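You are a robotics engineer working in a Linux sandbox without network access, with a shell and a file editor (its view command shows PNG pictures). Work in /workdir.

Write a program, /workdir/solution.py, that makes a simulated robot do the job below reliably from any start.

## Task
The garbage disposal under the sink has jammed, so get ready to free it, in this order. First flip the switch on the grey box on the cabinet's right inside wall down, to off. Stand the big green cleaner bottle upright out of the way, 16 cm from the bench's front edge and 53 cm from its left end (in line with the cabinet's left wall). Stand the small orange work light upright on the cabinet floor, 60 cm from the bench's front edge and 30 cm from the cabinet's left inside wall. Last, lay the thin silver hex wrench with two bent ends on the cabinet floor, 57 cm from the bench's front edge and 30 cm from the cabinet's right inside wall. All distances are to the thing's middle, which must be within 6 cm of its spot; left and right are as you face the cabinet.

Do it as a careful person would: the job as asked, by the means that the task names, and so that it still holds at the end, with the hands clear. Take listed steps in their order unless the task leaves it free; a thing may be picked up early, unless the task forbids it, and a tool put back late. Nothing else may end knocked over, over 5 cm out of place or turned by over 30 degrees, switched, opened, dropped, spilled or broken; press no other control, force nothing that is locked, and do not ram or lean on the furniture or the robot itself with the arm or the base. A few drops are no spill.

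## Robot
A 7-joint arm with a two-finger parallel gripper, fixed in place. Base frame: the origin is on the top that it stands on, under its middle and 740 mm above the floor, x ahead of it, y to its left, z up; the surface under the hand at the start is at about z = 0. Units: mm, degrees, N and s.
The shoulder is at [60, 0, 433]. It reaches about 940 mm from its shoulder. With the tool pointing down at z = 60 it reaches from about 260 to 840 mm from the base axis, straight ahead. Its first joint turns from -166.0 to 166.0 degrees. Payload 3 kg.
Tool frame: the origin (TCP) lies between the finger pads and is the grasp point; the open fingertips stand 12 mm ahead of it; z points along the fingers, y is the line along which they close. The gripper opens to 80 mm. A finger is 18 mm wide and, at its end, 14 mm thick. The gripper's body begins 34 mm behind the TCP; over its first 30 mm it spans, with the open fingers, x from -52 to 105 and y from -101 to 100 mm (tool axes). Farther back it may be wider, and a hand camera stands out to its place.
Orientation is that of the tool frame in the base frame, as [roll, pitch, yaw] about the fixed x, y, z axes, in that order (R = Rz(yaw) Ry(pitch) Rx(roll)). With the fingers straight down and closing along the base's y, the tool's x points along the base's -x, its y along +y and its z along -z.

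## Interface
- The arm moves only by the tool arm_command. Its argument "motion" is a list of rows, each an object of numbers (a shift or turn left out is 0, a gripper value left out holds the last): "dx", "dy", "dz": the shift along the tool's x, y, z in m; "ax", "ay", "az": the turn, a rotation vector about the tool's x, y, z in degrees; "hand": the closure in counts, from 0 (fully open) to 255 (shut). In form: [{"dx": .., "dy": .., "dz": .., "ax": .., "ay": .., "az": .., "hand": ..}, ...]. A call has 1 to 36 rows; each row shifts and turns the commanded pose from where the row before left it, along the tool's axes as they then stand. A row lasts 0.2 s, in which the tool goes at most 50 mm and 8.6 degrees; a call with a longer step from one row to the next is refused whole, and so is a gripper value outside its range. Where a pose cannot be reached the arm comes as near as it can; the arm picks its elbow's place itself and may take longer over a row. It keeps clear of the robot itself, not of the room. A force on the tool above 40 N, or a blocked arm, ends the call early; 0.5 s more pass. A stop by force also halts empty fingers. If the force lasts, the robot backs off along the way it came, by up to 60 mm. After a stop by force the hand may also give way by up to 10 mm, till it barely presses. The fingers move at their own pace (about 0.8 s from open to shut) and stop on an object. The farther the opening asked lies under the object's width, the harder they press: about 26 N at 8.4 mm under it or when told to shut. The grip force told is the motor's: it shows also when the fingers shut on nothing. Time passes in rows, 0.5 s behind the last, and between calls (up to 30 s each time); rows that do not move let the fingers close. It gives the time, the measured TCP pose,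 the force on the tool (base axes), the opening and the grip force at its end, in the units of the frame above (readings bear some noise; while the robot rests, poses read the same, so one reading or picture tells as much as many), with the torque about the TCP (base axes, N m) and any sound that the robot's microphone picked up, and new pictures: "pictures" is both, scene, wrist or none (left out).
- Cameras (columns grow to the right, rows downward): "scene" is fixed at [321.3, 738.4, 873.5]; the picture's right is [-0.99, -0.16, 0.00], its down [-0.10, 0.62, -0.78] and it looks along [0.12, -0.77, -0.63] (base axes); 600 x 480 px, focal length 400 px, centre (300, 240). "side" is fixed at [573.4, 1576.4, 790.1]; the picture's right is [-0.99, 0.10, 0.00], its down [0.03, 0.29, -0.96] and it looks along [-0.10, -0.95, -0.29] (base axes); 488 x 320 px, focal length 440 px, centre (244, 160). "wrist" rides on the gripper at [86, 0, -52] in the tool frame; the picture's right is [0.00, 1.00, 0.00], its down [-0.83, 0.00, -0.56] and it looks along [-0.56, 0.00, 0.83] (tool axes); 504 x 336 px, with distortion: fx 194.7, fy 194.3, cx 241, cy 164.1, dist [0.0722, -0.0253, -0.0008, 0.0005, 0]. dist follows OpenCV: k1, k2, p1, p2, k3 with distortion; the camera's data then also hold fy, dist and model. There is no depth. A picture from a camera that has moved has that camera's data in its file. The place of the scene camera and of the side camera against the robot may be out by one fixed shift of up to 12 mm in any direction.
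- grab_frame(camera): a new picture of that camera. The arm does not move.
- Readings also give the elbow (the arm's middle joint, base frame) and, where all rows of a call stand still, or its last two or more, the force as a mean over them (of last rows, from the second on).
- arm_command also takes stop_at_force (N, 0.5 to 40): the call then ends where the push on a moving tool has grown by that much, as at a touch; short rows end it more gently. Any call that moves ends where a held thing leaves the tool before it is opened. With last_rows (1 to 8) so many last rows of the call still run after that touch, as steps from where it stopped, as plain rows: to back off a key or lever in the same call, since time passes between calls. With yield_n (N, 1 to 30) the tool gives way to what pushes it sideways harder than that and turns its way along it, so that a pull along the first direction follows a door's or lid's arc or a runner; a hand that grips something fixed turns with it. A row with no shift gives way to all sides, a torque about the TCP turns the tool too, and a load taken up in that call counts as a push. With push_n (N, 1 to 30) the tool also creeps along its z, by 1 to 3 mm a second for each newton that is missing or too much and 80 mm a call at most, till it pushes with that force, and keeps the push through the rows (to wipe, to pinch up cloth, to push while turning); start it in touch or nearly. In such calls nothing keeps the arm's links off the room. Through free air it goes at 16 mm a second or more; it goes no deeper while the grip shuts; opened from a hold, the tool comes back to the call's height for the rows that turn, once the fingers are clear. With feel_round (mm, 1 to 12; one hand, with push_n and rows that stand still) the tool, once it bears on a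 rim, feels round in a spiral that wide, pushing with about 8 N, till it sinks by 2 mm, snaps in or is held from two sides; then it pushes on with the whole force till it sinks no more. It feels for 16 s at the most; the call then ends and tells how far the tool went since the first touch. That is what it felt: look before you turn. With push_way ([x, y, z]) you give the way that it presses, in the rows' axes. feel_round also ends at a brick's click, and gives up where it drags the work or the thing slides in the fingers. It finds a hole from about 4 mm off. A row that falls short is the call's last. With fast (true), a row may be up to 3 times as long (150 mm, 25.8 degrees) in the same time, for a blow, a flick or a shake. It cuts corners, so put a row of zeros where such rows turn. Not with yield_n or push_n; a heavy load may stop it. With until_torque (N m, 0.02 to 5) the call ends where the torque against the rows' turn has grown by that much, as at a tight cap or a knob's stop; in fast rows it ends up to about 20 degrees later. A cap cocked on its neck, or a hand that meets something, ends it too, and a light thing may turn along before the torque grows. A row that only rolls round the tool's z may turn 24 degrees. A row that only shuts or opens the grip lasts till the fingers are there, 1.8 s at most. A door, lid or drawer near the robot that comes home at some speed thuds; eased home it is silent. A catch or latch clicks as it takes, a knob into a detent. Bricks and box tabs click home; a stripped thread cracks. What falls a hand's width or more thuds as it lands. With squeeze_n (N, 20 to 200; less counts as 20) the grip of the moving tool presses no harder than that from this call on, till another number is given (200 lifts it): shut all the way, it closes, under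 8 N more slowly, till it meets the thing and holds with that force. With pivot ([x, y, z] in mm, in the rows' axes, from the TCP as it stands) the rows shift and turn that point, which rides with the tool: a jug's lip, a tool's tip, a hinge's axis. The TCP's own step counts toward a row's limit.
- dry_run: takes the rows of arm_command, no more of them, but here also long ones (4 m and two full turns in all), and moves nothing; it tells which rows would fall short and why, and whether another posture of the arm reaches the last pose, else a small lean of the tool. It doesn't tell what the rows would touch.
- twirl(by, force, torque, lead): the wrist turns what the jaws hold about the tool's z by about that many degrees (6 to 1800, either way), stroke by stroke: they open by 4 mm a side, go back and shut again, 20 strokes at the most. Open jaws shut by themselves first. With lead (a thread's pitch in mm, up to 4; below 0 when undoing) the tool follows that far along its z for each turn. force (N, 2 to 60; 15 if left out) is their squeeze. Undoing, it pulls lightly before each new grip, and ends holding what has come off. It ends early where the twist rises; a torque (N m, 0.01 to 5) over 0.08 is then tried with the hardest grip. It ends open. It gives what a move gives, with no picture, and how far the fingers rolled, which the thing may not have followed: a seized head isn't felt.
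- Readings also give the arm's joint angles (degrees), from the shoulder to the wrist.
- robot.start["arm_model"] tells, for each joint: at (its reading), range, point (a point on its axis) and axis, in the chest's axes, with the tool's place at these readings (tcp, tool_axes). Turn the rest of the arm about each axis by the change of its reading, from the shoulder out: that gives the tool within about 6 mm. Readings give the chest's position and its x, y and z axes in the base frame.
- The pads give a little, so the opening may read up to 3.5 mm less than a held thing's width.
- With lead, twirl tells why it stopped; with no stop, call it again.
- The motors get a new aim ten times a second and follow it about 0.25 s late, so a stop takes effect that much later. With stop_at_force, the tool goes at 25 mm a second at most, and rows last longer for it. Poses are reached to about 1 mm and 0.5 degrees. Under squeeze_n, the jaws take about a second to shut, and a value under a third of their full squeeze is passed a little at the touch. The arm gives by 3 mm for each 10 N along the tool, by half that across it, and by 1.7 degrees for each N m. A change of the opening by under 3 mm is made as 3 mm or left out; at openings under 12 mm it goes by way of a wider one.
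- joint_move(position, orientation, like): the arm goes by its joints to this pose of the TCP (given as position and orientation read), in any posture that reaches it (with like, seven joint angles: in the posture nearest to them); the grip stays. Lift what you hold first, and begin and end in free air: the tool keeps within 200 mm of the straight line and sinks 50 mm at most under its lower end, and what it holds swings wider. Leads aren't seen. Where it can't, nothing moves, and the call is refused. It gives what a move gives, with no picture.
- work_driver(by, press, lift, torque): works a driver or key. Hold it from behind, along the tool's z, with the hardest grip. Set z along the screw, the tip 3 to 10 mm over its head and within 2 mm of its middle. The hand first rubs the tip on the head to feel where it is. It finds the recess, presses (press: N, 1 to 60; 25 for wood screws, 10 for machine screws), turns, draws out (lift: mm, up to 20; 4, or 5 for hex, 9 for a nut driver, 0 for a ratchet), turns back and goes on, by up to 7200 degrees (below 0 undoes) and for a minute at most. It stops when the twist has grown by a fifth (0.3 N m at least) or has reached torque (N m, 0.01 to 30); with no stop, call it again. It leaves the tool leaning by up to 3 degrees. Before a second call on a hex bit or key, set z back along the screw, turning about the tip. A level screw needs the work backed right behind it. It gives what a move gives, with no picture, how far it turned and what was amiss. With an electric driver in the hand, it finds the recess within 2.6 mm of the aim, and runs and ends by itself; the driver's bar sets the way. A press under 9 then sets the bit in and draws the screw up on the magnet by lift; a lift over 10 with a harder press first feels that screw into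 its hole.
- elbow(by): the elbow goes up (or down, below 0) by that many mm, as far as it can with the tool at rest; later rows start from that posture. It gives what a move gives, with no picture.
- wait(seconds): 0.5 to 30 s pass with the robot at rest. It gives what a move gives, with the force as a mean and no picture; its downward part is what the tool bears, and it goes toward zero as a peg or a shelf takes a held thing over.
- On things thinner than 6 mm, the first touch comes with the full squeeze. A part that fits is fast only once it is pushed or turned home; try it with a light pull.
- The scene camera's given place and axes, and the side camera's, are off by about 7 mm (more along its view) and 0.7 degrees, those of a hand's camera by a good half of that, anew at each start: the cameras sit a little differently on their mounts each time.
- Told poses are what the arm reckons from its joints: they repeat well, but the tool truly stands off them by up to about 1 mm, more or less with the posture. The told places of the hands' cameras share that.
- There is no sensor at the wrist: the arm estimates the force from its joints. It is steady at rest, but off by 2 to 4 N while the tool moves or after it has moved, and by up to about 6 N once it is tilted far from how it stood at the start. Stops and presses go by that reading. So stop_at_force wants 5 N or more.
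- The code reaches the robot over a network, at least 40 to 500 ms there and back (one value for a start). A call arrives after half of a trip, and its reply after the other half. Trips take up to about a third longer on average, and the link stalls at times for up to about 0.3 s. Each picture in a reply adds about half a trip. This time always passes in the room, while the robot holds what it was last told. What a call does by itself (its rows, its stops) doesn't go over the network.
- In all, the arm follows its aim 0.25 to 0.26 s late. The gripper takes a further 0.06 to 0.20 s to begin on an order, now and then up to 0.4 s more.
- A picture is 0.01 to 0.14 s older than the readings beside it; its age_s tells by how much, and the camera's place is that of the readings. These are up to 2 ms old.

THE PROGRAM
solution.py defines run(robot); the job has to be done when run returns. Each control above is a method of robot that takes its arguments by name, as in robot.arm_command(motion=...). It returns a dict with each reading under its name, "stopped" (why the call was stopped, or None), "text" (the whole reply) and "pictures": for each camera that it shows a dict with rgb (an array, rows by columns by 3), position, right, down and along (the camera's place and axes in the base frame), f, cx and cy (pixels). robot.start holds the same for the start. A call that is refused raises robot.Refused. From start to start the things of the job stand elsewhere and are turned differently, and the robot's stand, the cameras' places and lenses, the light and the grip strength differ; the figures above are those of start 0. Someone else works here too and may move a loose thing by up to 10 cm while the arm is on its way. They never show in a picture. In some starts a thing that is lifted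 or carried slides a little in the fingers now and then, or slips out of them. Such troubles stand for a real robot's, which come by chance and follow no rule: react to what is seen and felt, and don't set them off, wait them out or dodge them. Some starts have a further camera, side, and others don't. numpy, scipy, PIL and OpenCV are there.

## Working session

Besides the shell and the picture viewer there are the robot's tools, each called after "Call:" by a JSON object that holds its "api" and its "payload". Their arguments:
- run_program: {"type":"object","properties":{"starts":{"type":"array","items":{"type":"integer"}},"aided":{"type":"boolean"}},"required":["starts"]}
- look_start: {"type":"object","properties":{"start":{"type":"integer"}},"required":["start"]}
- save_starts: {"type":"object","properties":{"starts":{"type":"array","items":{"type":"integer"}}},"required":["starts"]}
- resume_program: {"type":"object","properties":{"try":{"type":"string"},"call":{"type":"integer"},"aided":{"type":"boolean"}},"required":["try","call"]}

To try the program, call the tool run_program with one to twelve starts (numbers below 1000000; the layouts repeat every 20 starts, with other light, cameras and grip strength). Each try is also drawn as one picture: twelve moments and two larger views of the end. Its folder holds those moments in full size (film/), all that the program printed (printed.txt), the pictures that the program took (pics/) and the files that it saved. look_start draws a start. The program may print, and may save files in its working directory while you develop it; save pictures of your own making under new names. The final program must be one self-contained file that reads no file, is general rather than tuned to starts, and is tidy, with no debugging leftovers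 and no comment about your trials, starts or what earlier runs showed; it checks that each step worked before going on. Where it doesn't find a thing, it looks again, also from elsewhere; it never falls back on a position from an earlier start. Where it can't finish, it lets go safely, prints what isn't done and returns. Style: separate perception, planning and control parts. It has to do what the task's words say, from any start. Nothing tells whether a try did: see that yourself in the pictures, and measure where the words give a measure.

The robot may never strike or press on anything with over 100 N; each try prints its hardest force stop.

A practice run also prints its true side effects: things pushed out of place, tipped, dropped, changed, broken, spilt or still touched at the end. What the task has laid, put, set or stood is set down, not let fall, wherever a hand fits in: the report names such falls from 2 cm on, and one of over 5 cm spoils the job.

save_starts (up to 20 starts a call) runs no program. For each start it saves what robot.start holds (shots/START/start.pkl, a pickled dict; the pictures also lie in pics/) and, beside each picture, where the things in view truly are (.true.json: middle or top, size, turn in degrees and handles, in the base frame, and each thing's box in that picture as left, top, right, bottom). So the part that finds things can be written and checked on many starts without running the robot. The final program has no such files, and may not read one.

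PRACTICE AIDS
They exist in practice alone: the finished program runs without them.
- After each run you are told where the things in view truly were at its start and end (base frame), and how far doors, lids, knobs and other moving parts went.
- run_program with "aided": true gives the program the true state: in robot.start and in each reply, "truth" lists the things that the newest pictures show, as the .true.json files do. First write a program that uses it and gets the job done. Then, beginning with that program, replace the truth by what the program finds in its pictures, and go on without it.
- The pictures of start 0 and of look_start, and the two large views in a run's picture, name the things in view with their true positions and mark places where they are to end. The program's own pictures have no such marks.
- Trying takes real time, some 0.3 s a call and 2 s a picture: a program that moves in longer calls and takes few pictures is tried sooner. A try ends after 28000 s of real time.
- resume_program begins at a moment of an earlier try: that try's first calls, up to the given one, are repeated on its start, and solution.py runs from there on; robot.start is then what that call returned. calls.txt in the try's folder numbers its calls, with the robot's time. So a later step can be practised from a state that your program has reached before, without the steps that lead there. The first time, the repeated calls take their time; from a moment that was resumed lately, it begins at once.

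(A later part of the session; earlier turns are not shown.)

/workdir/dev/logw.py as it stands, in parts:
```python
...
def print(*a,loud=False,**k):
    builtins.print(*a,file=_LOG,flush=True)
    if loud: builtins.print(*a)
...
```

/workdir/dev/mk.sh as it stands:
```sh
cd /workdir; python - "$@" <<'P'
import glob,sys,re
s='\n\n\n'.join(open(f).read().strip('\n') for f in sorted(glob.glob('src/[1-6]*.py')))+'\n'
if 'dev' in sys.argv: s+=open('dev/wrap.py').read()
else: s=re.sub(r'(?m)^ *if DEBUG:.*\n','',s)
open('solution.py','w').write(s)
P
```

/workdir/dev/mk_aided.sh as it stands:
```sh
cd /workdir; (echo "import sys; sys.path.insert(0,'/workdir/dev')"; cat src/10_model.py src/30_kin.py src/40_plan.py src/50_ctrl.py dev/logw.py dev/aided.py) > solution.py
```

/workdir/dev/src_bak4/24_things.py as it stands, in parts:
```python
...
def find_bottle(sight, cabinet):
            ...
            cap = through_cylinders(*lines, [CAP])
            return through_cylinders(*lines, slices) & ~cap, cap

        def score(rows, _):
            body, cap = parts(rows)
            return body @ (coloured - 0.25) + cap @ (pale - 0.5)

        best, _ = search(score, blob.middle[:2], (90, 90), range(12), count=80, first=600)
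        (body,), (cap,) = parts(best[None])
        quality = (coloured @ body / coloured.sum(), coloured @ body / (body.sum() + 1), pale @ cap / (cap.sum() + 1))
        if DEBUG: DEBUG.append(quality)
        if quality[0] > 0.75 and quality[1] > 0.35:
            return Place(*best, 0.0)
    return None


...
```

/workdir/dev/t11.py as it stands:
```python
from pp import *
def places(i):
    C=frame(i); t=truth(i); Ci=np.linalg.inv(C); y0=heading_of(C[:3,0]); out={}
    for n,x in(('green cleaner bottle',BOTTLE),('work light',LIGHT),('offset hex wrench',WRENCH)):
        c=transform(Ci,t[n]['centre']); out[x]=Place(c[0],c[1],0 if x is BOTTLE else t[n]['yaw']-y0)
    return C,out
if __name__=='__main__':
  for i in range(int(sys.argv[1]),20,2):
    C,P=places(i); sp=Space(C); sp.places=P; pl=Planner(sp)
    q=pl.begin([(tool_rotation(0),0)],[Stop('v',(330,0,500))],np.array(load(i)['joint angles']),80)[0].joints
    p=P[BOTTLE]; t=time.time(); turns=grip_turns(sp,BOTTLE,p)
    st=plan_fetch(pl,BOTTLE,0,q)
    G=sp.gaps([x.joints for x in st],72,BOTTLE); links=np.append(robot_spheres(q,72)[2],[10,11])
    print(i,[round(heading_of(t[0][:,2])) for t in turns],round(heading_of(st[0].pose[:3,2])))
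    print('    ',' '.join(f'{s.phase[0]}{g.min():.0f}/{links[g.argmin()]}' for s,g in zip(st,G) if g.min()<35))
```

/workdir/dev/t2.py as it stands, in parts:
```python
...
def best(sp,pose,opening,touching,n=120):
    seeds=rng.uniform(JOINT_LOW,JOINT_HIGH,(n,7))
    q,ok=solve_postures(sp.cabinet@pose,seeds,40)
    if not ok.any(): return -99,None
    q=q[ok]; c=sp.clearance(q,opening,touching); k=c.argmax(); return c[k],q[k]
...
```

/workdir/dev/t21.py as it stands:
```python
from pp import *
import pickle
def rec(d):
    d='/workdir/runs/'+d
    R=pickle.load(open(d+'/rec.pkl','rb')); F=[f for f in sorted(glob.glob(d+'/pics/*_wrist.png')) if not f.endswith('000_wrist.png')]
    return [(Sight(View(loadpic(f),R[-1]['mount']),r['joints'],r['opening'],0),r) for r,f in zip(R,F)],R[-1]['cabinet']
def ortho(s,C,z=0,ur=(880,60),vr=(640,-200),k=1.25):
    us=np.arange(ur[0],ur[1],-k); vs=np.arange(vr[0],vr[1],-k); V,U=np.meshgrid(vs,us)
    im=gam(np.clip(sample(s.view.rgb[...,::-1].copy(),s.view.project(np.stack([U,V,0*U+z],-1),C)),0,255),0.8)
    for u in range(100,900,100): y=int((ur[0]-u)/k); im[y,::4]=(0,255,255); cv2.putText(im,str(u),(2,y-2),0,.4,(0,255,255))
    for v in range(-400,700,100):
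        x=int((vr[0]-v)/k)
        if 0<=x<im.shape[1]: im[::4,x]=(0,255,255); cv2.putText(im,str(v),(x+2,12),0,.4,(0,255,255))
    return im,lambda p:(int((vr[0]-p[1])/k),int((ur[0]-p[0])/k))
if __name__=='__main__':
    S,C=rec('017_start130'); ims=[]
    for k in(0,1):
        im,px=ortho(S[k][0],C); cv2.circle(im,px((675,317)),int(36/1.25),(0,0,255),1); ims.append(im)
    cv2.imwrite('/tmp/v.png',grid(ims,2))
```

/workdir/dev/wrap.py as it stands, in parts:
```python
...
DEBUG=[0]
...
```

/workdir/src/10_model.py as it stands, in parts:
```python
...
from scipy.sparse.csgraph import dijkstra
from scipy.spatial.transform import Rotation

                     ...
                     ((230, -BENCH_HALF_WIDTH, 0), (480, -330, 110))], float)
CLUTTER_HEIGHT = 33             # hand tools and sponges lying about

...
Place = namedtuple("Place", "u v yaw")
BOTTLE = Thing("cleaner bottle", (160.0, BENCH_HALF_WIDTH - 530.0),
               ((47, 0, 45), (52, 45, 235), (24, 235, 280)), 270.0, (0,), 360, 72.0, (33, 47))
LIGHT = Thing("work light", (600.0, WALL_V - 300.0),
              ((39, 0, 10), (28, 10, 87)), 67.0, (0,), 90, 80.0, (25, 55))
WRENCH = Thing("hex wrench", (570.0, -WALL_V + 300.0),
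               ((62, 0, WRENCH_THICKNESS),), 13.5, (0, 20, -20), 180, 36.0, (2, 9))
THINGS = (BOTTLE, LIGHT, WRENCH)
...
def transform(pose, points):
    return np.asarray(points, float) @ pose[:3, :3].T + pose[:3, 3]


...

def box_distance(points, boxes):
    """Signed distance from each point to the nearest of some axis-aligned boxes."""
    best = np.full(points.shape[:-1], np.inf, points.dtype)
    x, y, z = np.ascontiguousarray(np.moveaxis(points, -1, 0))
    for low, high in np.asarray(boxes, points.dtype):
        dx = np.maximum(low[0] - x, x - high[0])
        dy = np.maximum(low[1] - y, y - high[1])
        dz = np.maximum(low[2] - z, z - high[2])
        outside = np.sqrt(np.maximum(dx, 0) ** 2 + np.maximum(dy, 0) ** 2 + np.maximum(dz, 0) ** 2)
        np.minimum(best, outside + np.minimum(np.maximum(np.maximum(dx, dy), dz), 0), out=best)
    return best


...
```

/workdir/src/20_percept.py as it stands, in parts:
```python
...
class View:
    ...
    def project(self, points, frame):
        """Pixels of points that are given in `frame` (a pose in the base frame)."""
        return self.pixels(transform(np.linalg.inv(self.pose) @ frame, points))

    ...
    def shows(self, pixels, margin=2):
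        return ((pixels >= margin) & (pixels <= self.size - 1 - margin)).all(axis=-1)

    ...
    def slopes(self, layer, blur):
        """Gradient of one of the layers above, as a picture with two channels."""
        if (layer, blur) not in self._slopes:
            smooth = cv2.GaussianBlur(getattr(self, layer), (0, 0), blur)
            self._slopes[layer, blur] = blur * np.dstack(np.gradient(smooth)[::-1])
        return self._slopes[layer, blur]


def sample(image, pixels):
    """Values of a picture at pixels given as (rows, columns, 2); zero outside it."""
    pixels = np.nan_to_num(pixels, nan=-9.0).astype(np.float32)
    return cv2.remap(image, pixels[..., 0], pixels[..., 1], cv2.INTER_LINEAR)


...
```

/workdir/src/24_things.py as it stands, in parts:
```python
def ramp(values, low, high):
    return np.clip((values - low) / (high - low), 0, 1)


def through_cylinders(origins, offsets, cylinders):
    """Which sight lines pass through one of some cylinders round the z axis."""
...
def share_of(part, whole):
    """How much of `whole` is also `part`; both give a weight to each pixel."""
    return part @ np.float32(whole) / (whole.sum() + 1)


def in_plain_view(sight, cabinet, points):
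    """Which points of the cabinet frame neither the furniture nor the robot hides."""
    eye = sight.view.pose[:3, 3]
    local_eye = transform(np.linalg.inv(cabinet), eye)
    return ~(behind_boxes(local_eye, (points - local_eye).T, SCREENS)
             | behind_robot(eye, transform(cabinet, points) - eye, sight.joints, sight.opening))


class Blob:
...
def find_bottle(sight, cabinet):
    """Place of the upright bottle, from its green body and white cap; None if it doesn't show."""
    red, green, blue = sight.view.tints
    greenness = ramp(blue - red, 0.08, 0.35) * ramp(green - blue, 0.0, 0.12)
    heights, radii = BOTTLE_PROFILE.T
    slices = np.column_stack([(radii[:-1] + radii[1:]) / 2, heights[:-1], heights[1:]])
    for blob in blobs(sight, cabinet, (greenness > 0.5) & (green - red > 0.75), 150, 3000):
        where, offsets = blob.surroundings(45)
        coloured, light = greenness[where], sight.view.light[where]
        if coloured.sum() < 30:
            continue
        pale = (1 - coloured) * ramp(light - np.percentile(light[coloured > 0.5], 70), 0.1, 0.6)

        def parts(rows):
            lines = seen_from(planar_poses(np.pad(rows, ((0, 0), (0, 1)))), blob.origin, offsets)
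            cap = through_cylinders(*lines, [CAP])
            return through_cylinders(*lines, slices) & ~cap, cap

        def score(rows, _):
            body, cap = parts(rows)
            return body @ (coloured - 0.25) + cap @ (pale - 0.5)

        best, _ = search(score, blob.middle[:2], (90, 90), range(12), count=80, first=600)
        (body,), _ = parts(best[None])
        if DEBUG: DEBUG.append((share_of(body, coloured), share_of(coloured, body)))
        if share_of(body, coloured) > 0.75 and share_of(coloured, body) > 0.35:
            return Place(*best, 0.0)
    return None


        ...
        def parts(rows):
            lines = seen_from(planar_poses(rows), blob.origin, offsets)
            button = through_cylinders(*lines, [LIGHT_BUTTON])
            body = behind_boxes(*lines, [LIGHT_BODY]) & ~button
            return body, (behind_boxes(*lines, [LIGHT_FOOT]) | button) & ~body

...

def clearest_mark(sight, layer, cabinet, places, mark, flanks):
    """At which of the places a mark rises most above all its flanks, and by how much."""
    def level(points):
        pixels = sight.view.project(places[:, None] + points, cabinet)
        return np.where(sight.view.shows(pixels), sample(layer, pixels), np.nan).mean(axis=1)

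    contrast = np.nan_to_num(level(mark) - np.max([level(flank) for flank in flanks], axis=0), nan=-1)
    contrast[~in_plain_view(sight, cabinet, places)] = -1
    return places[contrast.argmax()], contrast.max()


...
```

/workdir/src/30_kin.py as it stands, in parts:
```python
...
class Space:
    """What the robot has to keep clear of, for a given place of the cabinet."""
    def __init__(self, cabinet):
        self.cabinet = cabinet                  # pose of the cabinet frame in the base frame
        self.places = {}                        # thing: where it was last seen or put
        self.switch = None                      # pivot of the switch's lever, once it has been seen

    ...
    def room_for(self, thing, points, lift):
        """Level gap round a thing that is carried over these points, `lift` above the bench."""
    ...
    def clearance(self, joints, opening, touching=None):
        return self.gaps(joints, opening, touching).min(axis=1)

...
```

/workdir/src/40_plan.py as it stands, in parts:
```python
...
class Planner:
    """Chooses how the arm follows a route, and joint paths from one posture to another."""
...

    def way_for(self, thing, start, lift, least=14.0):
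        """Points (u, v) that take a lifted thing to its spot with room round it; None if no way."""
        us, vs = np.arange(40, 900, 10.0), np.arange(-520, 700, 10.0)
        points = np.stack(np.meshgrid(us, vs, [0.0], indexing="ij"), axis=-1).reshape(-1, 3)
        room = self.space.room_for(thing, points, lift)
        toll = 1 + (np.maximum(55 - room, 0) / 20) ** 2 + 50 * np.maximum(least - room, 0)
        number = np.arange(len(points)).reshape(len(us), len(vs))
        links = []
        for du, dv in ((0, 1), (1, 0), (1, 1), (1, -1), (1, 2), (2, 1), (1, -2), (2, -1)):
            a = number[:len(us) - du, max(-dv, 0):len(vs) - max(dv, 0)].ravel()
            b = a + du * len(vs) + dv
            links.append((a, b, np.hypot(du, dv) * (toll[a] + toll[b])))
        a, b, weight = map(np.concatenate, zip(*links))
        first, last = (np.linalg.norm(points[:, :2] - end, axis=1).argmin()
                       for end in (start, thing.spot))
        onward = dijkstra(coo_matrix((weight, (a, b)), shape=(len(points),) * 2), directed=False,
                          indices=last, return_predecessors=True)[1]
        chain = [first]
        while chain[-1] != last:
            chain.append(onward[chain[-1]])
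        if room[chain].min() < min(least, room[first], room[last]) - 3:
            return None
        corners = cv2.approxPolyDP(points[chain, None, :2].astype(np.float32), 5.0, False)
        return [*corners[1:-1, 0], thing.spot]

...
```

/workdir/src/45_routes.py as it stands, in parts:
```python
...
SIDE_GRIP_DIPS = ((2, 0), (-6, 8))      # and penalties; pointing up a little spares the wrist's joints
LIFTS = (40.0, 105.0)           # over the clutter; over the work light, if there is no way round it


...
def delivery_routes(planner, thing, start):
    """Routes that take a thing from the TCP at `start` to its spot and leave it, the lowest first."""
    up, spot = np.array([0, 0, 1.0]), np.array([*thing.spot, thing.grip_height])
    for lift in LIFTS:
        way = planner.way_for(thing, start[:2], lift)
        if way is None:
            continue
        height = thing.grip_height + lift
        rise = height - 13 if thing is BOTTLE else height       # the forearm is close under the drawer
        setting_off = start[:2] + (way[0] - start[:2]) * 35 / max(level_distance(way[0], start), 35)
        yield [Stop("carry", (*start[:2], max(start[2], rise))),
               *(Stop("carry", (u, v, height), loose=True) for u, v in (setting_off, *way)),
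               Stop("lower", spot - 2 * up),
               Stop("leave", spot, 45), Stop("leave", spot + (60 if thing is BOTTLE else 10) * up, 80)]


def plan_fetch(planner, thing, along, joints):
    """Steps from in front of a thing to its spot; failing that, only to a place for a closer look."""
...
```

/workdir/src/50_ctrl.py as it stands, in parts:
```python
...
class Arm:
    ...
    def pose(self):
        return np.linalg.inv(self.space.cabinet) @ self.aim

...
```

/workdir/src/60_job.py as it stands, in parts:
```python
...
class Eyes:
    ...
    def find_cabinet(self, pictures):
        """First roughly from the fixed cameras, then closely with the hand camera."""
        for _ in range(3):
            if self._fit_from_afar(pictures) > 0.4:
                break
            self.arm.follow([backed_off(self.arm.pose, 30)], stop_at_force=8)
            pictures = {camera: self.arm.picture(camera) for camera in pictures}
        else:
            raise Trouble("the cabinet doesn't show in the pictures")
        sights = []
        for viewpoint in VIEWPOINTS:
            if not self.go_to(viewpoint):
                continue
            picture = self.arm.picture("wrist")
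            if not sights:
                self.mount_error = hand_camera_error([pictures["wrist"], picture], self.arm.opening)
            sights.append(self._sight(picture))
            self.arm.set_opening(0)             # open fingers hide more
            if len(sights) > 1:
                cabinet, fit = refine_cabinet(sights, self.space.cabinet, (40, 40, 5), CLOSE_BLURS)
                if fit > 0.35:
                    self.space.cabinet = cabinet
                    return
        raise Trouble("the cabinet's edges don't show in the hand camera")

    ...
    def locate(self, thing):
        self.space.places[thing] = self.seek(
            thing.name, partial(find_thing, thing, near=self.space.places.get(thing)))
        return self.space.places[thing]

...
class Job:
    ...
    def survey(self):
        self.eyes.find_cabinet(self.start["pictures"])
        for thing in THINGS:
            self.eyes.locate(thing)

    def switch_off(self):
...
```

View /tmp/v.png

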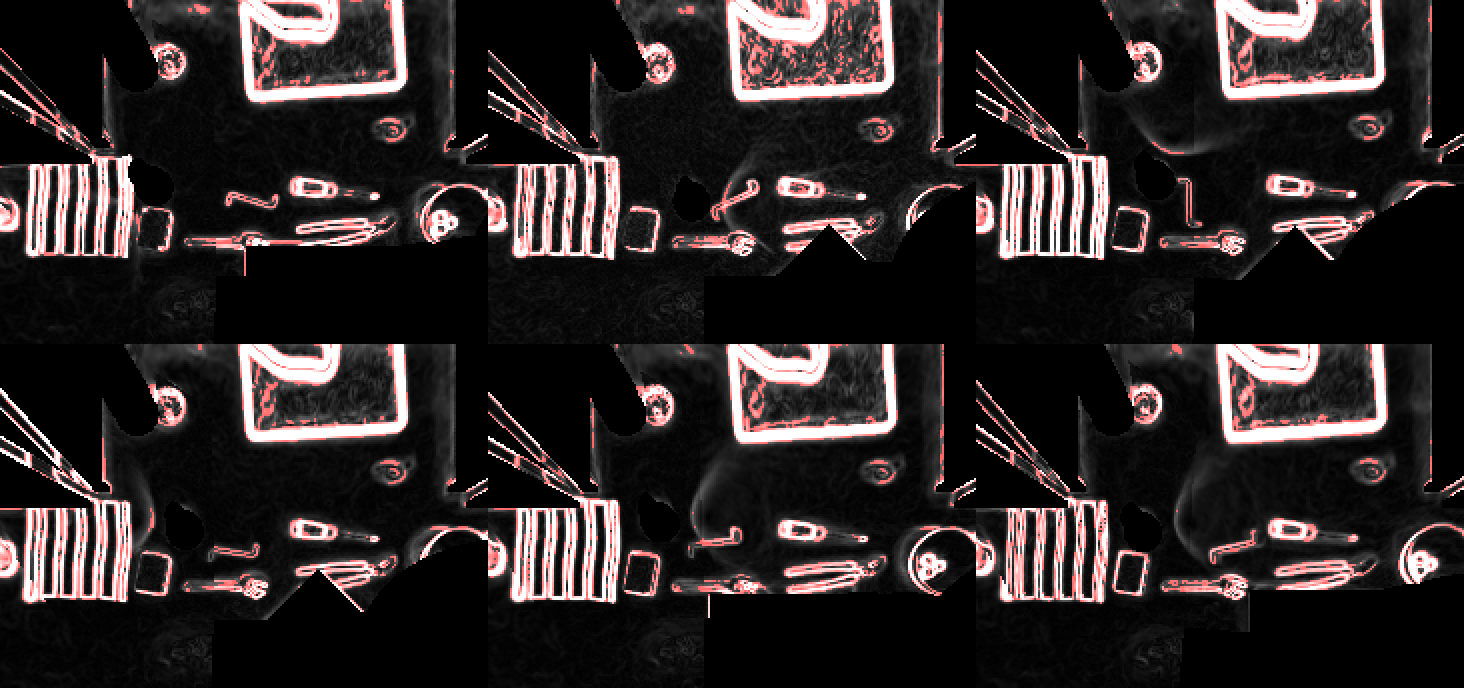

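```bash
cd /workdir; export OMP_NUM_THREADS=1; cat > dev/ed.py <<'E'
def sub(p,*pairs):
    p='/workdir/src/'+p; s=open(p).read()
    for a,b in pairs:
        assert s.count(a)==1,(p,a,s.count(a))
        s=s.replace(a,b)
    open(p,'w').write(s)
E
cd dev; python - <<'E'
from ed import sub
sub('10_model.py',
("from scipy.spatial.transform","from scipy.spatial import KDTree\nfrom scipy.spatial.transform"),
("CLUTTER_HEIGHT = 33 ","WORK_AREA = ((40, -520), (900, 700))\nCLUTTER_HEIGHT = 33 "),
("def box_distance(",'''def bench_grid(cell):
    """Points all over the work area, as (along u, along v, 3)."""
    us, vs = map(np.arange, *WORK_AREA, (cell, cell))
    return np.stack(np.meshgrid(us, vs, [0.0], indexing="ij"), axis=-1)[:, :, 0]


def box_distance('''),
)
sub('24_things.py',
("def clearest_mark(",'''def find_clutter(sights, cabinet, places):
    """Points (u, v) on the outlines of whatever lies on the bench, but for the standing things."""
    grid = bench_grid(5.0)
    points, strengths = grid.reshape(-1, 3), []
    for sight in sights:
        view = sight.view
        pixels = view.project(grid, cabinet)
        eye = transform(np.linalg.inv(cabinet), view.pose[:3, 3])
        clear = in_plain_view(sight, cabinet, points) & view.shows(pixels, 4).ravel()
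        for thing in (BOTTLE, LIGHT):
            origin = eye - (*places[thing][:2], 0)
            clear &= ~through_cylinders(origin[:, None], (points - eye).T, np.add(thing.body, (8, 0, 8)))
        edges = sum(np.linalg.norm(view.slopes(layer, 1), axis=2) for layer in ("light", "warmth"))
        strengths.append(np.where(clear, sample(edges, pixels).ravel(), np.nan))
    return points[np.fmin.reduce(strengths) > 0.11, :2]


def clearest_mark('''))
sub('30_kin.py',
("        self.switch = None ","        self.clutter = np.empty((0, 2))         # points on the outlines of low things lying about\n        self.switch = None "),
)
sub('40_plan.py',
('''        """Points (u, v) that take a lifted thing to its spot with room round it; None if no way."""
        us, vs = np.arange(40, 900, 10.0), np.arange(-520, 700, 10.0)
        points = np.stack(np.meshgrid(us, vs, [0.0], indexing="ij"), axis=-1).reshape(-1, 3)
        room = self.space.room_for(thing, points, lift)
        toll = 1 + (np.maximum(55 - room, 0) / 20) ** 2 + 50 * np.maximum(least - room, 0)
        number = np.arange(len(points)).reshape(len(us), len(vs))
''','''        """Points (u, v) that take a lifted thing to its spot with room round it; None if no way.

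        A standing thing is kept over bare bench where it can be: there it stays upright if it slips.
        """
        grid = bench_grid(10.0)
        points, (rows, columns) = grid.reshape(-1, 3), grid.shape[:2]
        room = self.space.room_for(thing, points, lift)
        toll = 1 + (np.maximum(55 - room, 0) / 20) ** 2 + 50 * np.maximum(least - room, 0)
        if thing is not WRENCH:
            bare = KDTree(self.space.clutter).query(points[:, :2])[0] - thing.body[0][0]
            toll += 8 * (1 - ramp(bare, -20, 15))
        number = np.arange(len(points)).reshape(rows, columns)
'''),
("number[:len(us) - du, max(-dv, 0):len(vs) - max(dv, 0)]","number[:rows - du, max(-dv, 0):columns - max(dv, 0)]"),
("du * len(vs)","du * columns"),
)
sub('60_job.py',
('''        """First roughly from the fixed cameras, then closely with the hand camera."""''',
 '''        """First roughly from the fixed cameras, then closely with the hand camera. Gives its sights."""'''),
('''                    self.space.cabinet = cabinet
                    return
''','''                    self.space.cabinet = cabinet
                    return sights
'''),
('''        self.eyes.find_cabinet(self.start["pictures"])
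        for thing in THINGS:
            self.eyes.locate(thing)
''','''        sights = self.eyes.find_cabinet(self.start["pictures"])
        for thing in THINGS:
            self.eyes.locate(thing)
        self.space.clutter = find_clutter(sights, self.space.cabinet, self.space.places)
'''))
E
cat > t23.py <<'E'
from t21 import *
from t11 import places
ims=[]
for d in('017_start130','017_start131','017_start125','016_start113','015_start103','017_start127','017_start122','017_start124'):
    S,C=rec(d); P=places(int(d[-3:])%20)[1]; sp=Space(C); sp.places=P; pl=Planner(sp)
    im,px=ortho(S[1][0],C,k=2,vr=(600,-100))
    for col,cl in(((255,0,0),np.empty((0,2))),((0,0,255),find_clutter([S[0][0],S[1][0]],C,P))):
        sp.clutter=cl; sp.places=dict(P)
        for th in(BOTTLE,LIGHT):
            w=pl.way_for(th,P[th][:2],40)
            cv2.polylines(im,[np.array([px(p) for p in [P[th][:2],*w]])],False,col,1)
            sp.places[th]=Place(*th.spot,0)
    sp.places=P; st=plan_fetch(pl,BOTTLE,0,S[1][1]['joints']); J=[s.joints for s in st]
    print(d,len(st),sum(s.swivel for s in st),sp.clearance(J,72,BOTTLE)[3:16].round())
    ims.append(im)
cv2.imwrite('/tmp/v.png',grid(ims,4))
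E
python t23.py
```

```text
017_start130 53 9 [23. 16. 16. 16. 20. 20. 20. 30. 36. 34. 39. 47. 56.]
017_start131 44 4 [25. 14. 14. 14. 20. 27. 27. 35. 31. 36. 46. 59. 74.]
017_start125 60 0 [24. 15. 16. 16. 22. 19. 19. 29. 27. 34. 44. 55. 68.]
016_start113 56 2 [24. 15. 16. 16. 21. 28. 28. 29. 27. 35. 46. 59. 73.]
015_start103 57 10 [25. 15. 15. 15. 21. 18. 18. 23. 28. 32. 35. 43. 53.]
017_start127 55 3 [26. 15. 15. 15. 21. 18. 18. 23. 28. 37. 43. 55. 65.]
017_start122 52 0 [23. 16. 16. 16. 23. 20. 20. 30. 33. 36. 40. 41. 48.]
017_start124 45 8 [25. 15. 15. 15. 21. 28. 28. 28. 28. 29. 37. 48. 62.]
```

View /tmp/v.png

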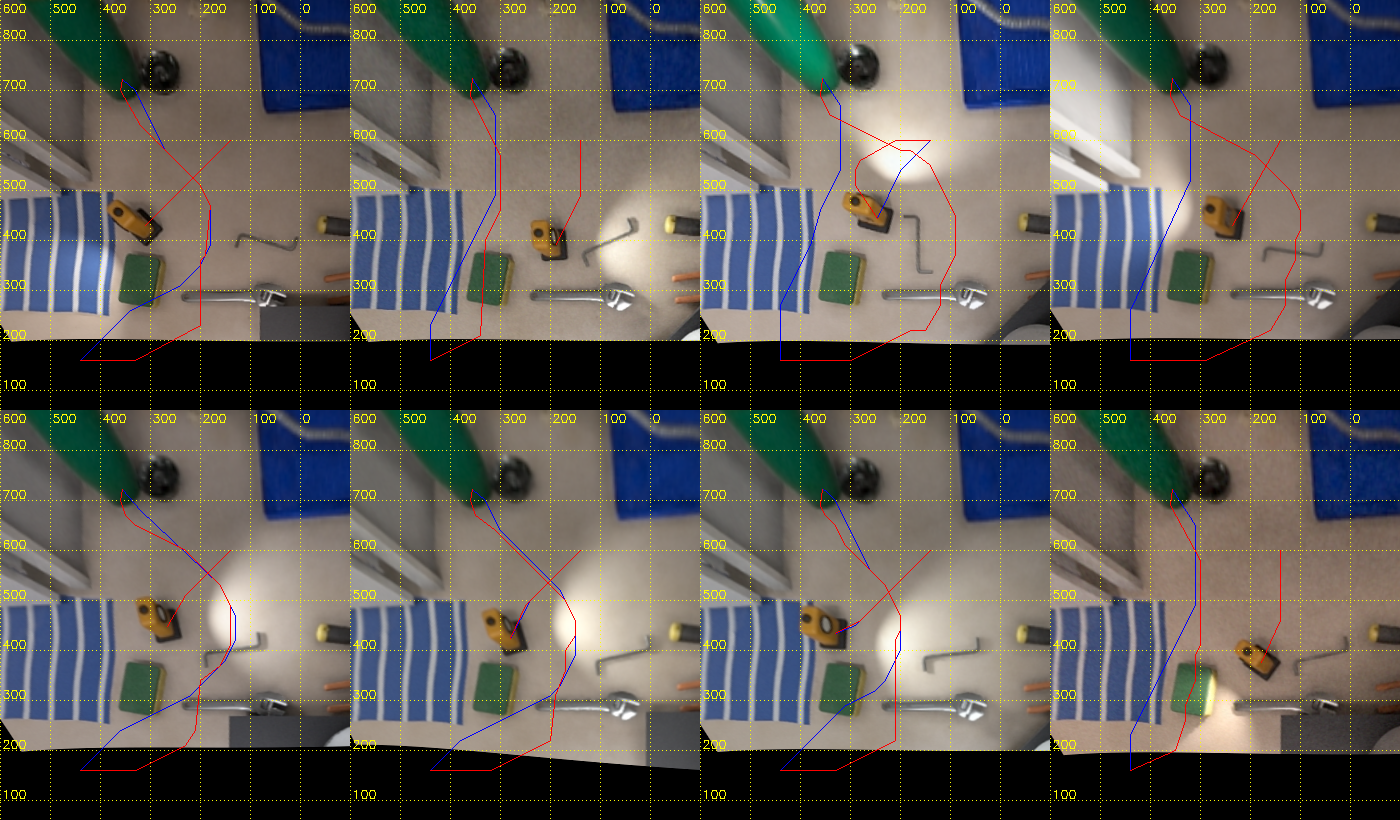

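```bash
cd /workdir/dev; export OMP_NUM_THREADS=1; python - <<'E'
from ed import sub
sub('40_plan.py',("toll += 8 * (1 - ramp(bare, -20, 15))","toll += 2.5 * (1 - ramp(bare, -15, 10))"))
E
python t23.py
```

```text
017_start130 52 3 [24. 16. 17. 17. 19. 21. 21. 31. 33. 34. 40. 48. 56.]
017_start131 43 2 [25. 14. 14. 14. 22. 26. 27. 32. 29. 36. 47. 53. 62.]
017_start125 57 0 [24. 15. 16. 16. 21. 28. 29. 35. 35. 43. 53. 65. 78.]
016_start113 56 0 [24. 15. 16. 16. 21. 28. 29. 35. 35. 43. 53. 65. 78.]
015_start103 54 7 [22. 16. 16. 16. 20. 22. 22. 32. 37. 40. 49. 59. 71.]
017_start127 53 1 [22. 16. 16. 16. 20. 22. 22. 30. 34. 36. 48. 63. 79.]
017_start122 50 0 [23. 16. 16. 16. 21. 26. 32. 36. 34. 35. 35. 38. 47.]
017_start124 43 5 [22. 16. 16. 16. 20. 22. 22. 32. 32. 32. 41. 44. 56.]
```

View /tmp/v.png

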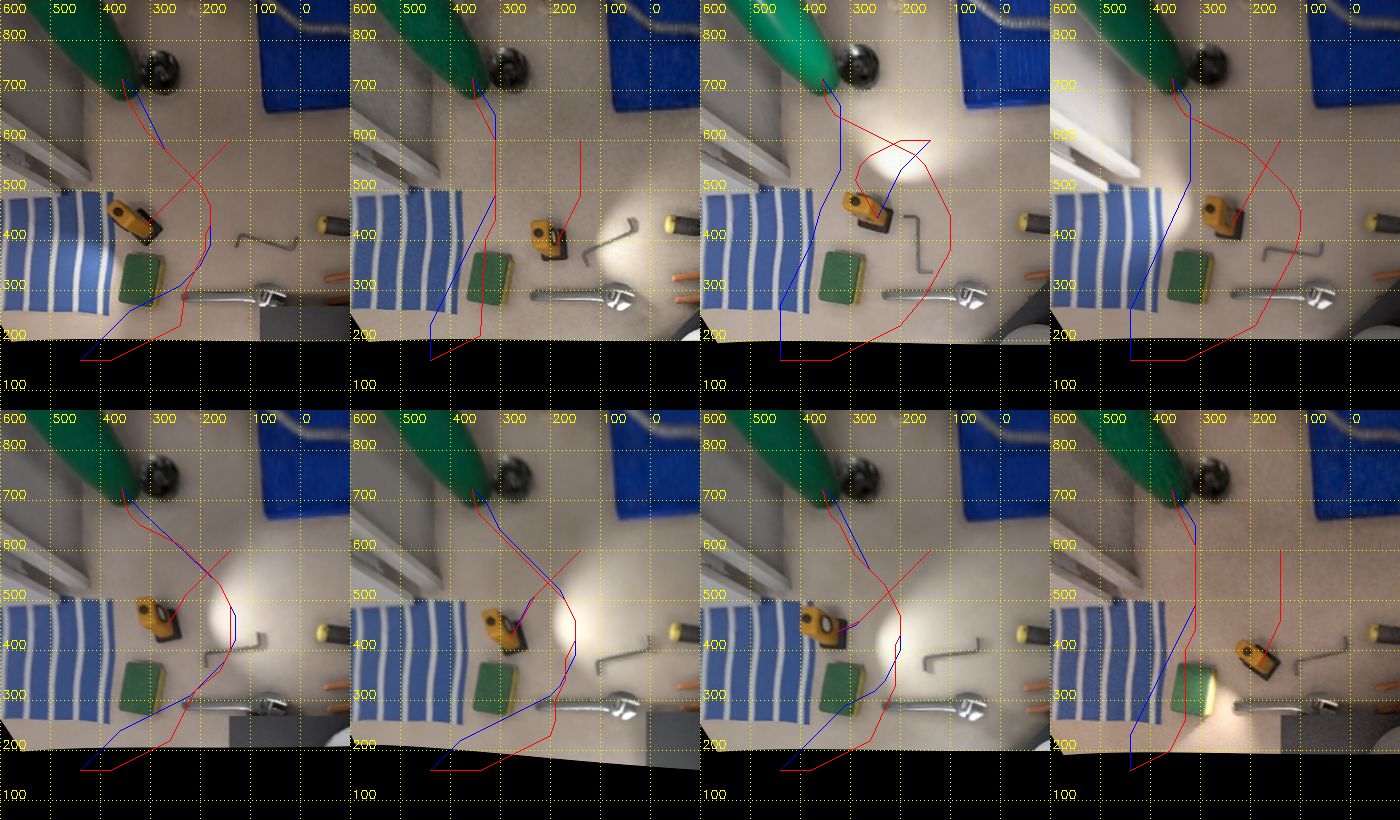

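```bash
cd /workdir/dev; export OMP_NUM_THREADS=1; python - <<'E'
from ed import sub
sub('24_things.py',("> 0.11, :2]","> 0.13, :2]"),
("(body,), _ = parts(best[None])","(body,), (cap,) = parts(best[None])"),
("DEBUG.append((share_of(body, coloured), share_of(coloured, body)))","DEBUG.append((share_of(body, coloured), share_of(coloured, body), share_of(pale, cap), cap.sum()))"))
sub('40_plan.py',("def way_for(self, thing, start, lift, least=14.0):","def way_for(self, thing, start, lift, clutter_toll, least=14.0):"),
("""        A standing thing is kept over bare bench where it can be: there it stays upright if it slips.
""","""        The toll keeps it over bare bench where it can be, so that it stays upright if it slips.
"""),
("""        toll = 1 + (np.maximum(55 - room, 0) / 20) ** 2 + 50 * np.maximum(least - room, 0)
        if thing is not WRENCH:
            bare = KDTree(self.space.clutter).query(points[:, :2])[0] - thing.body[0][0]
            toll += 2.5 * (1 - ramp(bare, -15, 10))
""","""        bare = KDTree(self.space.clutter).query(points[:, :2])[0] - thing.body[0][0]
        toll = (1 + (np.maximum(55 - room, 0) / 20) ** 2 + 50 * np.maximum(least - room, 0)
                + clutter_toll * (1 - ramp(bare, -15, 10)))
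"""))
sub('45_routes.py',
("LIFTS = (40.0, 105.0)           # over the clutter; over the work light, if there is no way round it\n",
 "LOW_LIFT, HIGH_LIFT = 40.0, 105.0       # over the clutter; over the light, if there is no way round it\n"),
("""    for lift in LIFTS:
        way = planner.way_for(thing, start[:2], lift)
""","""    care = 0 if thing is WRENCH else 2.5
    for lift, clutter_toll in ((LOW_LIFT, care), (LOW_LIFT, 0), (HIGH_LIFT, care)):
        way = planner.way_for(thing, start[:2], lift, clutter_toll)
"""))
E
cat > t24.py <<'E'
from t21 import *
import re
for d in sorted(glob.glob('/workdir/runs/01[67]_start*'))[int(sys.argv[1])::2]:
    d=os.path.basename(d); S,C=rec(d); L=open(f'/workdir/runs/{d}/log.txt').read()
    ns={int(x) for x in re.findall(r'# (\d+) find_thing cleaner',L)}; out=[]
    for s,r in S:
        if r['n'] in ns:
            del DEBUG[1:]; p=find_bottle(s,C); out.append(('' if p else 'NONE')+'/'.join('%.0f'%(100*x) for x in DEBUG[-1][:3])+'#%d'%DEBUG[-1][3] if len(DEBUG)>1 else '-')
    print(d[-3:],*out)
E
python t24.py 0 > /tmp/a.txt & python t24.py 1 >/tmp/b.txt; wait; cat /tmp/a.txt /tmp/b.txt
```

```text
100 100/70/97#89 99/63/89#155 100/55/100#304 99/58/94#217 99/63/95#163 100/53/100#304 100/47/100#292 100/57/98#219
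112 100/74/86#88 100/66/88#161 100/72/92#114 100/66/89#163 100/57/100#307 100/47/99#269 100/57/98#208
114 99/74/99#92 100/51/99#210 100/53/99#304 100/60/99#162 100/57/99#233 100/53/99#314 100/47/99#257 100/62/99#171
116 100/74/99#90 100/61/99#226 100/56/100#317 100/47/100#274 100/64/99#203
118 100/74/89#90 100/64/86#163 100/56/100#311 100/48/99#277 100/56/98#209
120 100/71/96#88 100/60/93#174 100/53/99#308 100/45/100#285 100/56/99#210
122 100/72/98#92 100/63/98#136 100/56/99#268 98/55/100#245 100/67/99#185
124 100/67/98#90 100/50/99#144 100/55/99#290 100/44/100#244 100/68/99#170
126 100/74/96#84 100/68/97#140 100/56/99#265 100/49/99#246 100/58/99#214
128 100/74/99#87 100/53/99#158 100/57/99#277 100/58/100#239 100/66/99#172
130 100/69/97#95 100/51/99#180 100/52/100#307 96/61/96#517 95/73/92#376 89/50/89#297 95/38/98#230 95/39/96#208 97/41/94#197 96/44/96#185 97/40/91#201 97/41/94#197 95/45/95#186 97/41/94#200 98/41/93#194 96/45/95#188 98/41/94#195 98/41/94#190 96/45/95#187 98/41/92#198
109 100/73/99#91 100/57/99#227 100/56/100#309 100/47/100#266 100/59/98#210
113 100/70/99#90 100/49/99#194 100/65/96#116 100/51/99#185 100/64/97#121 100/52/98#181 100/64/98#119 100/46/100#205 100/52/99#305 100/47/99#295 100/56/99#224
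115 100/71/98#89 100/52/99#237 100/53/100#304 100/47/100#276 100/65/99#166
117 100/69/99#93 100/51/99#188 100/52/99#309 100/45/100#267 100/57/98#209
119 100/71/98#91 100/63/99#154 100/54/99#318 100/50/99#293 100/62/99#209
121 100/72/96#91 100/58/99#146 100/60/99#285 100/50/98#253 100/58/99#202
123 100/72/98#91 100/60/99#132 100/70/100#321 100/53/100#259 100/58/99#207
125 100/78/99#86 100/69/98#140 100/58/99#258 100/50/99#248 100/64/99#201
127 100/71/99#93 100/52/99#197 100/52/99#302 100/46/99#265 100/58/98#197
129 100/71/98#91 100/53/99#191 100/51/99#300 100/48/99#289 100/52/100#225
131 100/72/98#88 100/56/99#139 100/56/100#273 100/51/99#168 100/51/99#192 100/54/100#297 100/46/99#254 100/62/99#196
```

```bash
cd /workdir; sh dev/mk.sh dev; python -c "import ast;ast.parse(open('solution.py').read())"
```

```text
(no output)
```

Call:
{"api": "run_program", "payload": {"starts": [130,104,25,29]}}

```text
start 130: the program ran to its end; ended at 174 s after 88 calls; force stops 0; side effects: none; picture: runs/018_start130/film.png
truly, at the start (base frame, mm): green cleaner bottle middle [602.0, 505.0, 138.0], turned 142.0 degrees; bench front strip top [5.0, 150.0, 0.0], turned -90.0 degrees; work light middle [309.0, 460.0, 41.0], turned 46.0 degrees; sink cabinet floor top [480.0, 50.0, 0.0], turned -90.0 degrees; offset hex wrench middle [280.0, 216.0, 3.0], turned 73.0 degrees; white bottle cap middle [602.0, 505.0, 270.0], turned 142.0 degrees
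truly, at the end (base frame, mm): disposal switch middle [467.0, -239.0, 294.0], turned to -25.0 degrees (shut -25.0, open 25.0); green cleaner bottle middle [23.0, 584.0, 138.0], turned -171.0 degrees; bench front strip top [5.0, 150.0, 0.0], turned -90.0 degrees; work light middle [477.0, 285.0, 41.0], turned 46.0 degrees; sink cabinet floor top [480.0, 50.0, 0.0], turned -90.0 degrees; offset hex wrench middle [448.0, 3.0, 3.0], turned 74.0 degrees
truly, parts that move: work light button slides from 0 (shut) to 3 (open) mm: -0 at the start, -0 to -0 on the way, -0 at the end; disposal switch turns from -25 (shut) to 25 (open) degrees: 25 at the start, -25 to 25 on the way, -25 at the end; tank temperature dial turns from -70 (shut) to 70 (open) degrees: 0 at the start, 0 to 0 on the way, 0 at the end; right cabinet door turns from 0 (shut) to 178 (open) degrees: 177 at the start, 177 to 177 on the way, 177 at the end; left cabinet door turns from 0 (shut) to 178 (open) degrees: 177 at the start, 177 to 177 on the way, 177 at the end; strap clasp turns from 0 (shut) to 90 (open) degrees: 0 at the start, 0 to 0 on the way, 0 at the end; extinguisher strap turns from 0 (shut) to 115 (open) degrees: 0 at the start, 0 to 0 on the way, 0 at the end; spray bottle trigger turns from 0 (shut) to 20 (open) degrees: -0 at the start, -0 to -0 on the way, -0 at the end
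The switch is off and all three things are on their spots.

start 104: the program ran to its end; ended at 254 s after 114 calls; force stops 0; side effects: none; picture: runs/018_start104/film.png
truly, at the start (base frame, mm): disposal switch middle [467.0, -289.0, 306.0], turned to 25.0 degrees (shut -25.0, open 25.0); green cleaner bottle middle [602.0, 455.0, 138.0], turned 142.0 degrees; work light middle [256.0, 277.0, 41.0], turned 54.0 degrees; sink cabinet floor top [480.0, 0.0, 0.0], turned -90.0 degrees; offset hex wrench middle [270.0, 160.0, 3.0], turned -78.0 degrees
truly, at the end (base frame, mm): disposal switch middle [467.0, -289.0, 294.0], turned to -25.0 degrees (shut -25.0, open 25.0); green cleaner bottle middle [46.0, 547.0, 138.0], turned -177.0 degrees; work light middle [484.0, 242.0, 41.0], turned 54.0 degrees; sink cabinet floor top [480.0, 0.0, 0.0], turned -90.0 degrees; offset hex wrench middle [453.0, -38.0, 3.0], turned -54.0 degrees
truly, parts that move: disposal switch turns from -25 (shut) to 25 (open) degrees: 25 at the start, -25 to 25 on the way, -25 at the end; work light button slides from 0 (shut) to 3 (open) mm: -0 at the start, -0 to -0 on the way, -0 at the end; tank temperature dial turns from -70 (shut) to 70 (open) degrees: 0 at the start, 0 to 0 on the way, 0 at the end; right cabinet door turns from 0 (shut) to 178 (open) degrees: 177 at the start, 177 to 177 on the way, 177 at the end; left cabinet door turns from 0 (shut) to 178 (open) degrees: 177 at the start, 177 to 177 on the way, 177 at the end; strap clasp turns from 0 (shut) to 90 (open) degrees: 0 at the start, 0 to 0 on the way, 0 at the end; extinguisher strap turns from 0 (shut) to 115 (open) degrees: 0 at the start, 0 to 0 on the way, 0 at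 the end; spray bottle trigger turns from 0 (shut) to 20 (open) degrees: -0 at the start, -0 to -0 on the way, -0 at the end
The switch is off and all three things are on their spots.

start 25: the program ran to its end; ended at 243 s after 109 calls; force stops 0; side effects: none; picture: runs/018_start25/film.png
truly, at the start (base frame, mm): green cleaner bottle middle [747.0, -104.0, 138.0], turned 97.0 degrees; work light middle [472.0, 17.0, 41.0], turned -150.0 degrees; sink cabinet floor top [339.0, -339.0, 0.0], turned -135.0 degrees; offset hex wrench middle [378.0, -5.0, 3.0], turned -45.0 degrees; white bottle cap middle [747.0, -104.0, 270.0], turned 97.0 degrees; work light button middle [472.0, 17.0, 85.0], slid to -0.0 (shut 0.0, open 3.0)
truly, at the end (base frame, mm): disposal switch middle [126.0, -535.0, 294.0], turned to -25.0 degrees (shut -25.0, open 25.0); green cleaner bottle middle [409.0, 348.0, 138.0], turned 30.0 degrees; work light middle [506.0, -171.0, 41.0], turned -152.0 degrees; sink cabinet floor top [339.0, -339.0, 0.0], turned -135.0 degrees; offset hex wrench middle [289.0, -348.0, 3.0], turned -45.0 degrees
truly, parts that move: work light button slides from 0 (shut) to 3 (open) mm: -0 at the start, -0 to -0 on the way, -0 at the end; disposal switch turns from -25 (shut) to 25 (open) degrees: 25 at the start, -25 to 25 on the way, -25 at the end; tank temperature dial turns from -70 (shut) to 70 (open) degrees: 0 at the start, 0 to 0 on the way, 0 at the end; right cabinet door turns from 0 (shut) to 178 (open) degrees: 177 at the start, 177 to 177 on the way, 177 at the end; left cabinet door turns from 0 (shut) to 178 (open) degrees: 177 at the start, 177 to 177 on the way, 177 at the end; strap clasp turns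 from 0 (shut) to 90 (open) degrees: 0 at the start, 0 to 0 on the way, 0 at the end; extinguisher strap turns from 0 (shut) to 115 (open) degrees: 0 at the start, 0 to 0 on the way, 0 at the end
The switch is off and all three things are on their spots.

start 29: the program ran to its end; ended at 205 s after 108 calls; force stops 0; side effects: none; picture: runs/018_start29/film.png
truly, at the start (base frame, mm): disposal switch middle [467.0, -239.0, 306.0], turned to 25.0 degrees (shut -25.0, open 25.0); green cleaner bottle middle [602.0, 505.0, 138.0], turned 142.0 degrees; bench front strip top [5.0, 150.0, 0.0], turned -90.0 degrees; work light middle [276.0, 272.0, 41.0], turned 136.0 degrees; sink cabinet floor top [480.0, 50.0, 0.0], turned -90.0 degrees; offset hex wrench middle [285.0, 167.0, 3.0], turned 176.0 degrees
truly, at the end (base frame, mm): disposal switch middle [467.0, -239.0, 294.0], turned to -25.0 degrees (shut -25.0, open 25.0); green cleaner bottle middle [40.0, 592.0, 138.0], turned -176.0 degrees; bench front strip top [5.0, 150.0, 0.0], turned -90.0 degrees; work light middle [479.0, 290.0, 41.0], turned 141.0 degrees; sink cabinet floor top [480.0, 50.0, 0.0], turned -90.0 degrees; offset hex wrench middle [453.0, 10.0, 3.0], turned 173.0 degrees
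truly, parts that move: disposal switch turns from -25 (shut) to 25 (open) degrees: 25 at the start, -25 to 25 on the way, -25 at the end; work light button slides from 0 (shut) to 3 (open) mm: -0 at the start, -0 to -0 on the way, -0 at the end; tank temperature dial turns from -70 (shut) to 70 (open) degrees: 0 at the start, 0 to 0 on the way, 0 at the end; right cabinet door turns from 0 (shut) to 178 (open) degrees: 177 at the start, 177 to 177 on the way, 177 at the end; left cabinet door turns from 0 (shut) to 178 (open) degrees: 177 at the start, 177 to 177 on the way, 177 at the end; strap clasp turns from 0 (shut) to 90 (open) degrees: 0 at the start, 0 to 0 on the way, 0 at the end; extinguisher strap turns from 0 (shut) to 115 (open) degrees: 0 at the start, 0 to 0 on the way, 0 at the end; spray bottle trigger turns from 0 (shut) to 20 (open) degrees: -0 at the start, -0 to -0 on the way, -0 at the end
The switch is off and all three things are on their spots.
```

```bash
cd /workdir/dev; python ev.py 018 | cut -c1-200; awk '/===== cleaner/,/===== work/' ../runs/018_start130/log.txt | cut -c1-200 | tail -22; ls ../runs/018_start130/pics
```

```text
104 (4,3,0.2)0.7 (3,5,0.1)0.54 b(8,4) b(-3,-2) b(-3,-2) gap 13.0 path -7.0 fetches 4 presses 1 clicks 1
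       84 arm_c t 200.6 [569.7, -140.1, 18.4] q [65, 66, -49, 136, 103, 45, -194] F [-0.7, 0.8, 2.1] w 0.0 24.4 ['stopped in row 3: the held thing left the tool; the commanded p
130 (2,4,-0.1)0.59 (-2,-5,0.4)0.42 b(-9,-3) b(5,6) b(4,4) gap 7.0 path 27.0 fetches 3 presses 1 clicks 1
25 (1,2,-0.3)0.73 (-1,-3,-0.2)0.54 b(-7,-2) b(3,4) b(2,2) gap 11.0 path 8.0 fetches 5 presses 1 clicks 1
       67 arm_c t 158.1 [557.4, 182.7, 107.9] q [61, 66, -64, 134, 88, 55, -5] F [-1.5, 2.1, 1.1] w 41.6 0.3 ['stopped in row 13: the held thing left the tool; the commanded pos
29 (-1,2,-0.1)0.68 (1,0,0.2)0.59 b(1,3) b(0,-2) b(-1,-2) gap 13.0 path -25.0 fetches 4 presses 1 clicks 1
       64 arm_c t 132.5 [550.1, 140.1, 106.9] q [82, 37, -36, 135, 57, 24, -51] F [-2.0, -0.2, 0.5] w 40.3 0.1 ['stopped in row 19: the held thing left the tool; the commanded p
===== cleaner bottle
27 arm_c t 49.4 [539.7, -319.7, 334.8] q [-1, -17, -6, 168, -112, 63, -118] F [-3.8, 4.6, 0.4] w 72.2 0.0 
   # 27 plan_fetch  (51, 4, 'gap', 17.0, 'h', -153, 'top', 310)  3.5s
   # path (3, 37.0) [88.7, 30.5, -35.5, 130.2, -147.1, 58.8, 2.0] 0.1s
   # 32 find_thing cleaner bottle [726.7, 361.4, 0.0] [[1.0, 0.51, 0.99, 185.0]] 0.2s
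   # 32 plan_onward  (57, 2, 'gap', 7.0, 'h', -153, 'top', 310)  2.2s
33 arm_c t 64.5 [682.5, 338.4, 271.5] q [80, 37, -32, 117, -149, 53, 2] F [-6.3, 3.1, 1.2] w 72.2 0.1 
   # 34 find_thing cleaner bottle [725.7, 359.2, 0.0] [[1.0, 0.52, 1.0, 307.0]] 0.2s
   # 34 plan_onward  (51, 2, 'gap', 9.0, 'h', -153, 'top', 310)  2.3s
35 arm_c t 70.6 [726.6, 359.3, 270.2] q [75, 43, -31, 107, -150, 48, 2] F [-5.3, 2.7, 2.3] w 72.2 0.0 
36 arm_c t 72.3 [726.2, 359.3, 270.1] q [75, 43, -31, 107, -150, 48, 2] F [-5.3, 3.2, 1.9] w 42.1 27.2 
37 arm_c t 73.0 [726.2, 359.3, 270.1] q [75, 43, -31, 107, -150, 48, 2] F [-5.1, 3.0, 1.8] w 42.1 26.6 
38 arm_c t 75.6 [652.6, 322.0, 309.8] q [83, 27, -34, 126, -150, 54, -2] F [-4.9, 4.3, -6.0] w 42.1 26.8 
40 arm_c t 78.1 [595.0, 284.7, 309.6] q [79, 18, -23, 138, -140, 63, -11] F [-6.7, 4.4, -7.5] w 42.1 27.2 
42 arm_c t 86.9 [273.2, 236.4, 308.9] q [95, 4, 13, 159, -93, 88, -17] F [-5.8, 5.2, -6.5] w 42.1 26.8 
43 arm_c t 93.3 [159.4, 440.6, 309.4] q [92, 14, 7, 142, -154, 67, -12] F [-5.3, 0.1, -7.2] w 42.1 26.7 
44 arm_c t 95.9 [159.6, 441.0, 270.4] q [92, 20, 7, 141, -155, 72, -10] F [-4.2, 0.3, -2.3] w 42.1 26.6 ['stopped in row 9: the force on the tool changed by as much as was asked; the commanded pos']
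45 arm_c t 97.1 [159.5, 441.1, 270.5] q [92, 20, 7, 141, -155, 72, -10] F [-4.5, 0.4, 1.9] w 80.0 0.1 
46 arm_c t 99.8 [139.5, 362.1, 332.8] q [93, 1, 11, 156, -148, 69, -12] F [-4.6, -0.4, 1.4] w 80.0 0.0 
   # 47 find_thing cleaner bottle [147.9, 443.3, 0.0] [[1.0, 0.49, 1.0, 256.0]] 0.3s
===== work light
000_scene.json
000_scene.png
000_side.json
000_side.png
000_wrist.json
000_wrist.png
004_wrist.json
004_wrist.png
009_wrist.json
009_wrist.png
011_wrist.json
011_wrist.png
012_wrist.json
012_wrist.png
014_wrist.json
014_wrist.png
017_wrist.json
017_wrist.png
026_wrist.json
026_wrist.png
032_wrist.json
032_wrist.png
040_wrist.json
040_wrist.png
043_wrist.json
043_wrist.png
061_wrist.json
061_wrist.png
068_wrist.json
068_wrist.png
071_wrist.json
071_wrist.png
081_wrist.json
081_wrist.png
087_wrist.json
087_wrist.png
090_wrist.json
090_wrist.png
099_wrist.json
099_wrist.png
105_wrist.json
105_wrist.png
110_wrist.json
110_wrist.png
111_wrist.json
111_wrist.png
```

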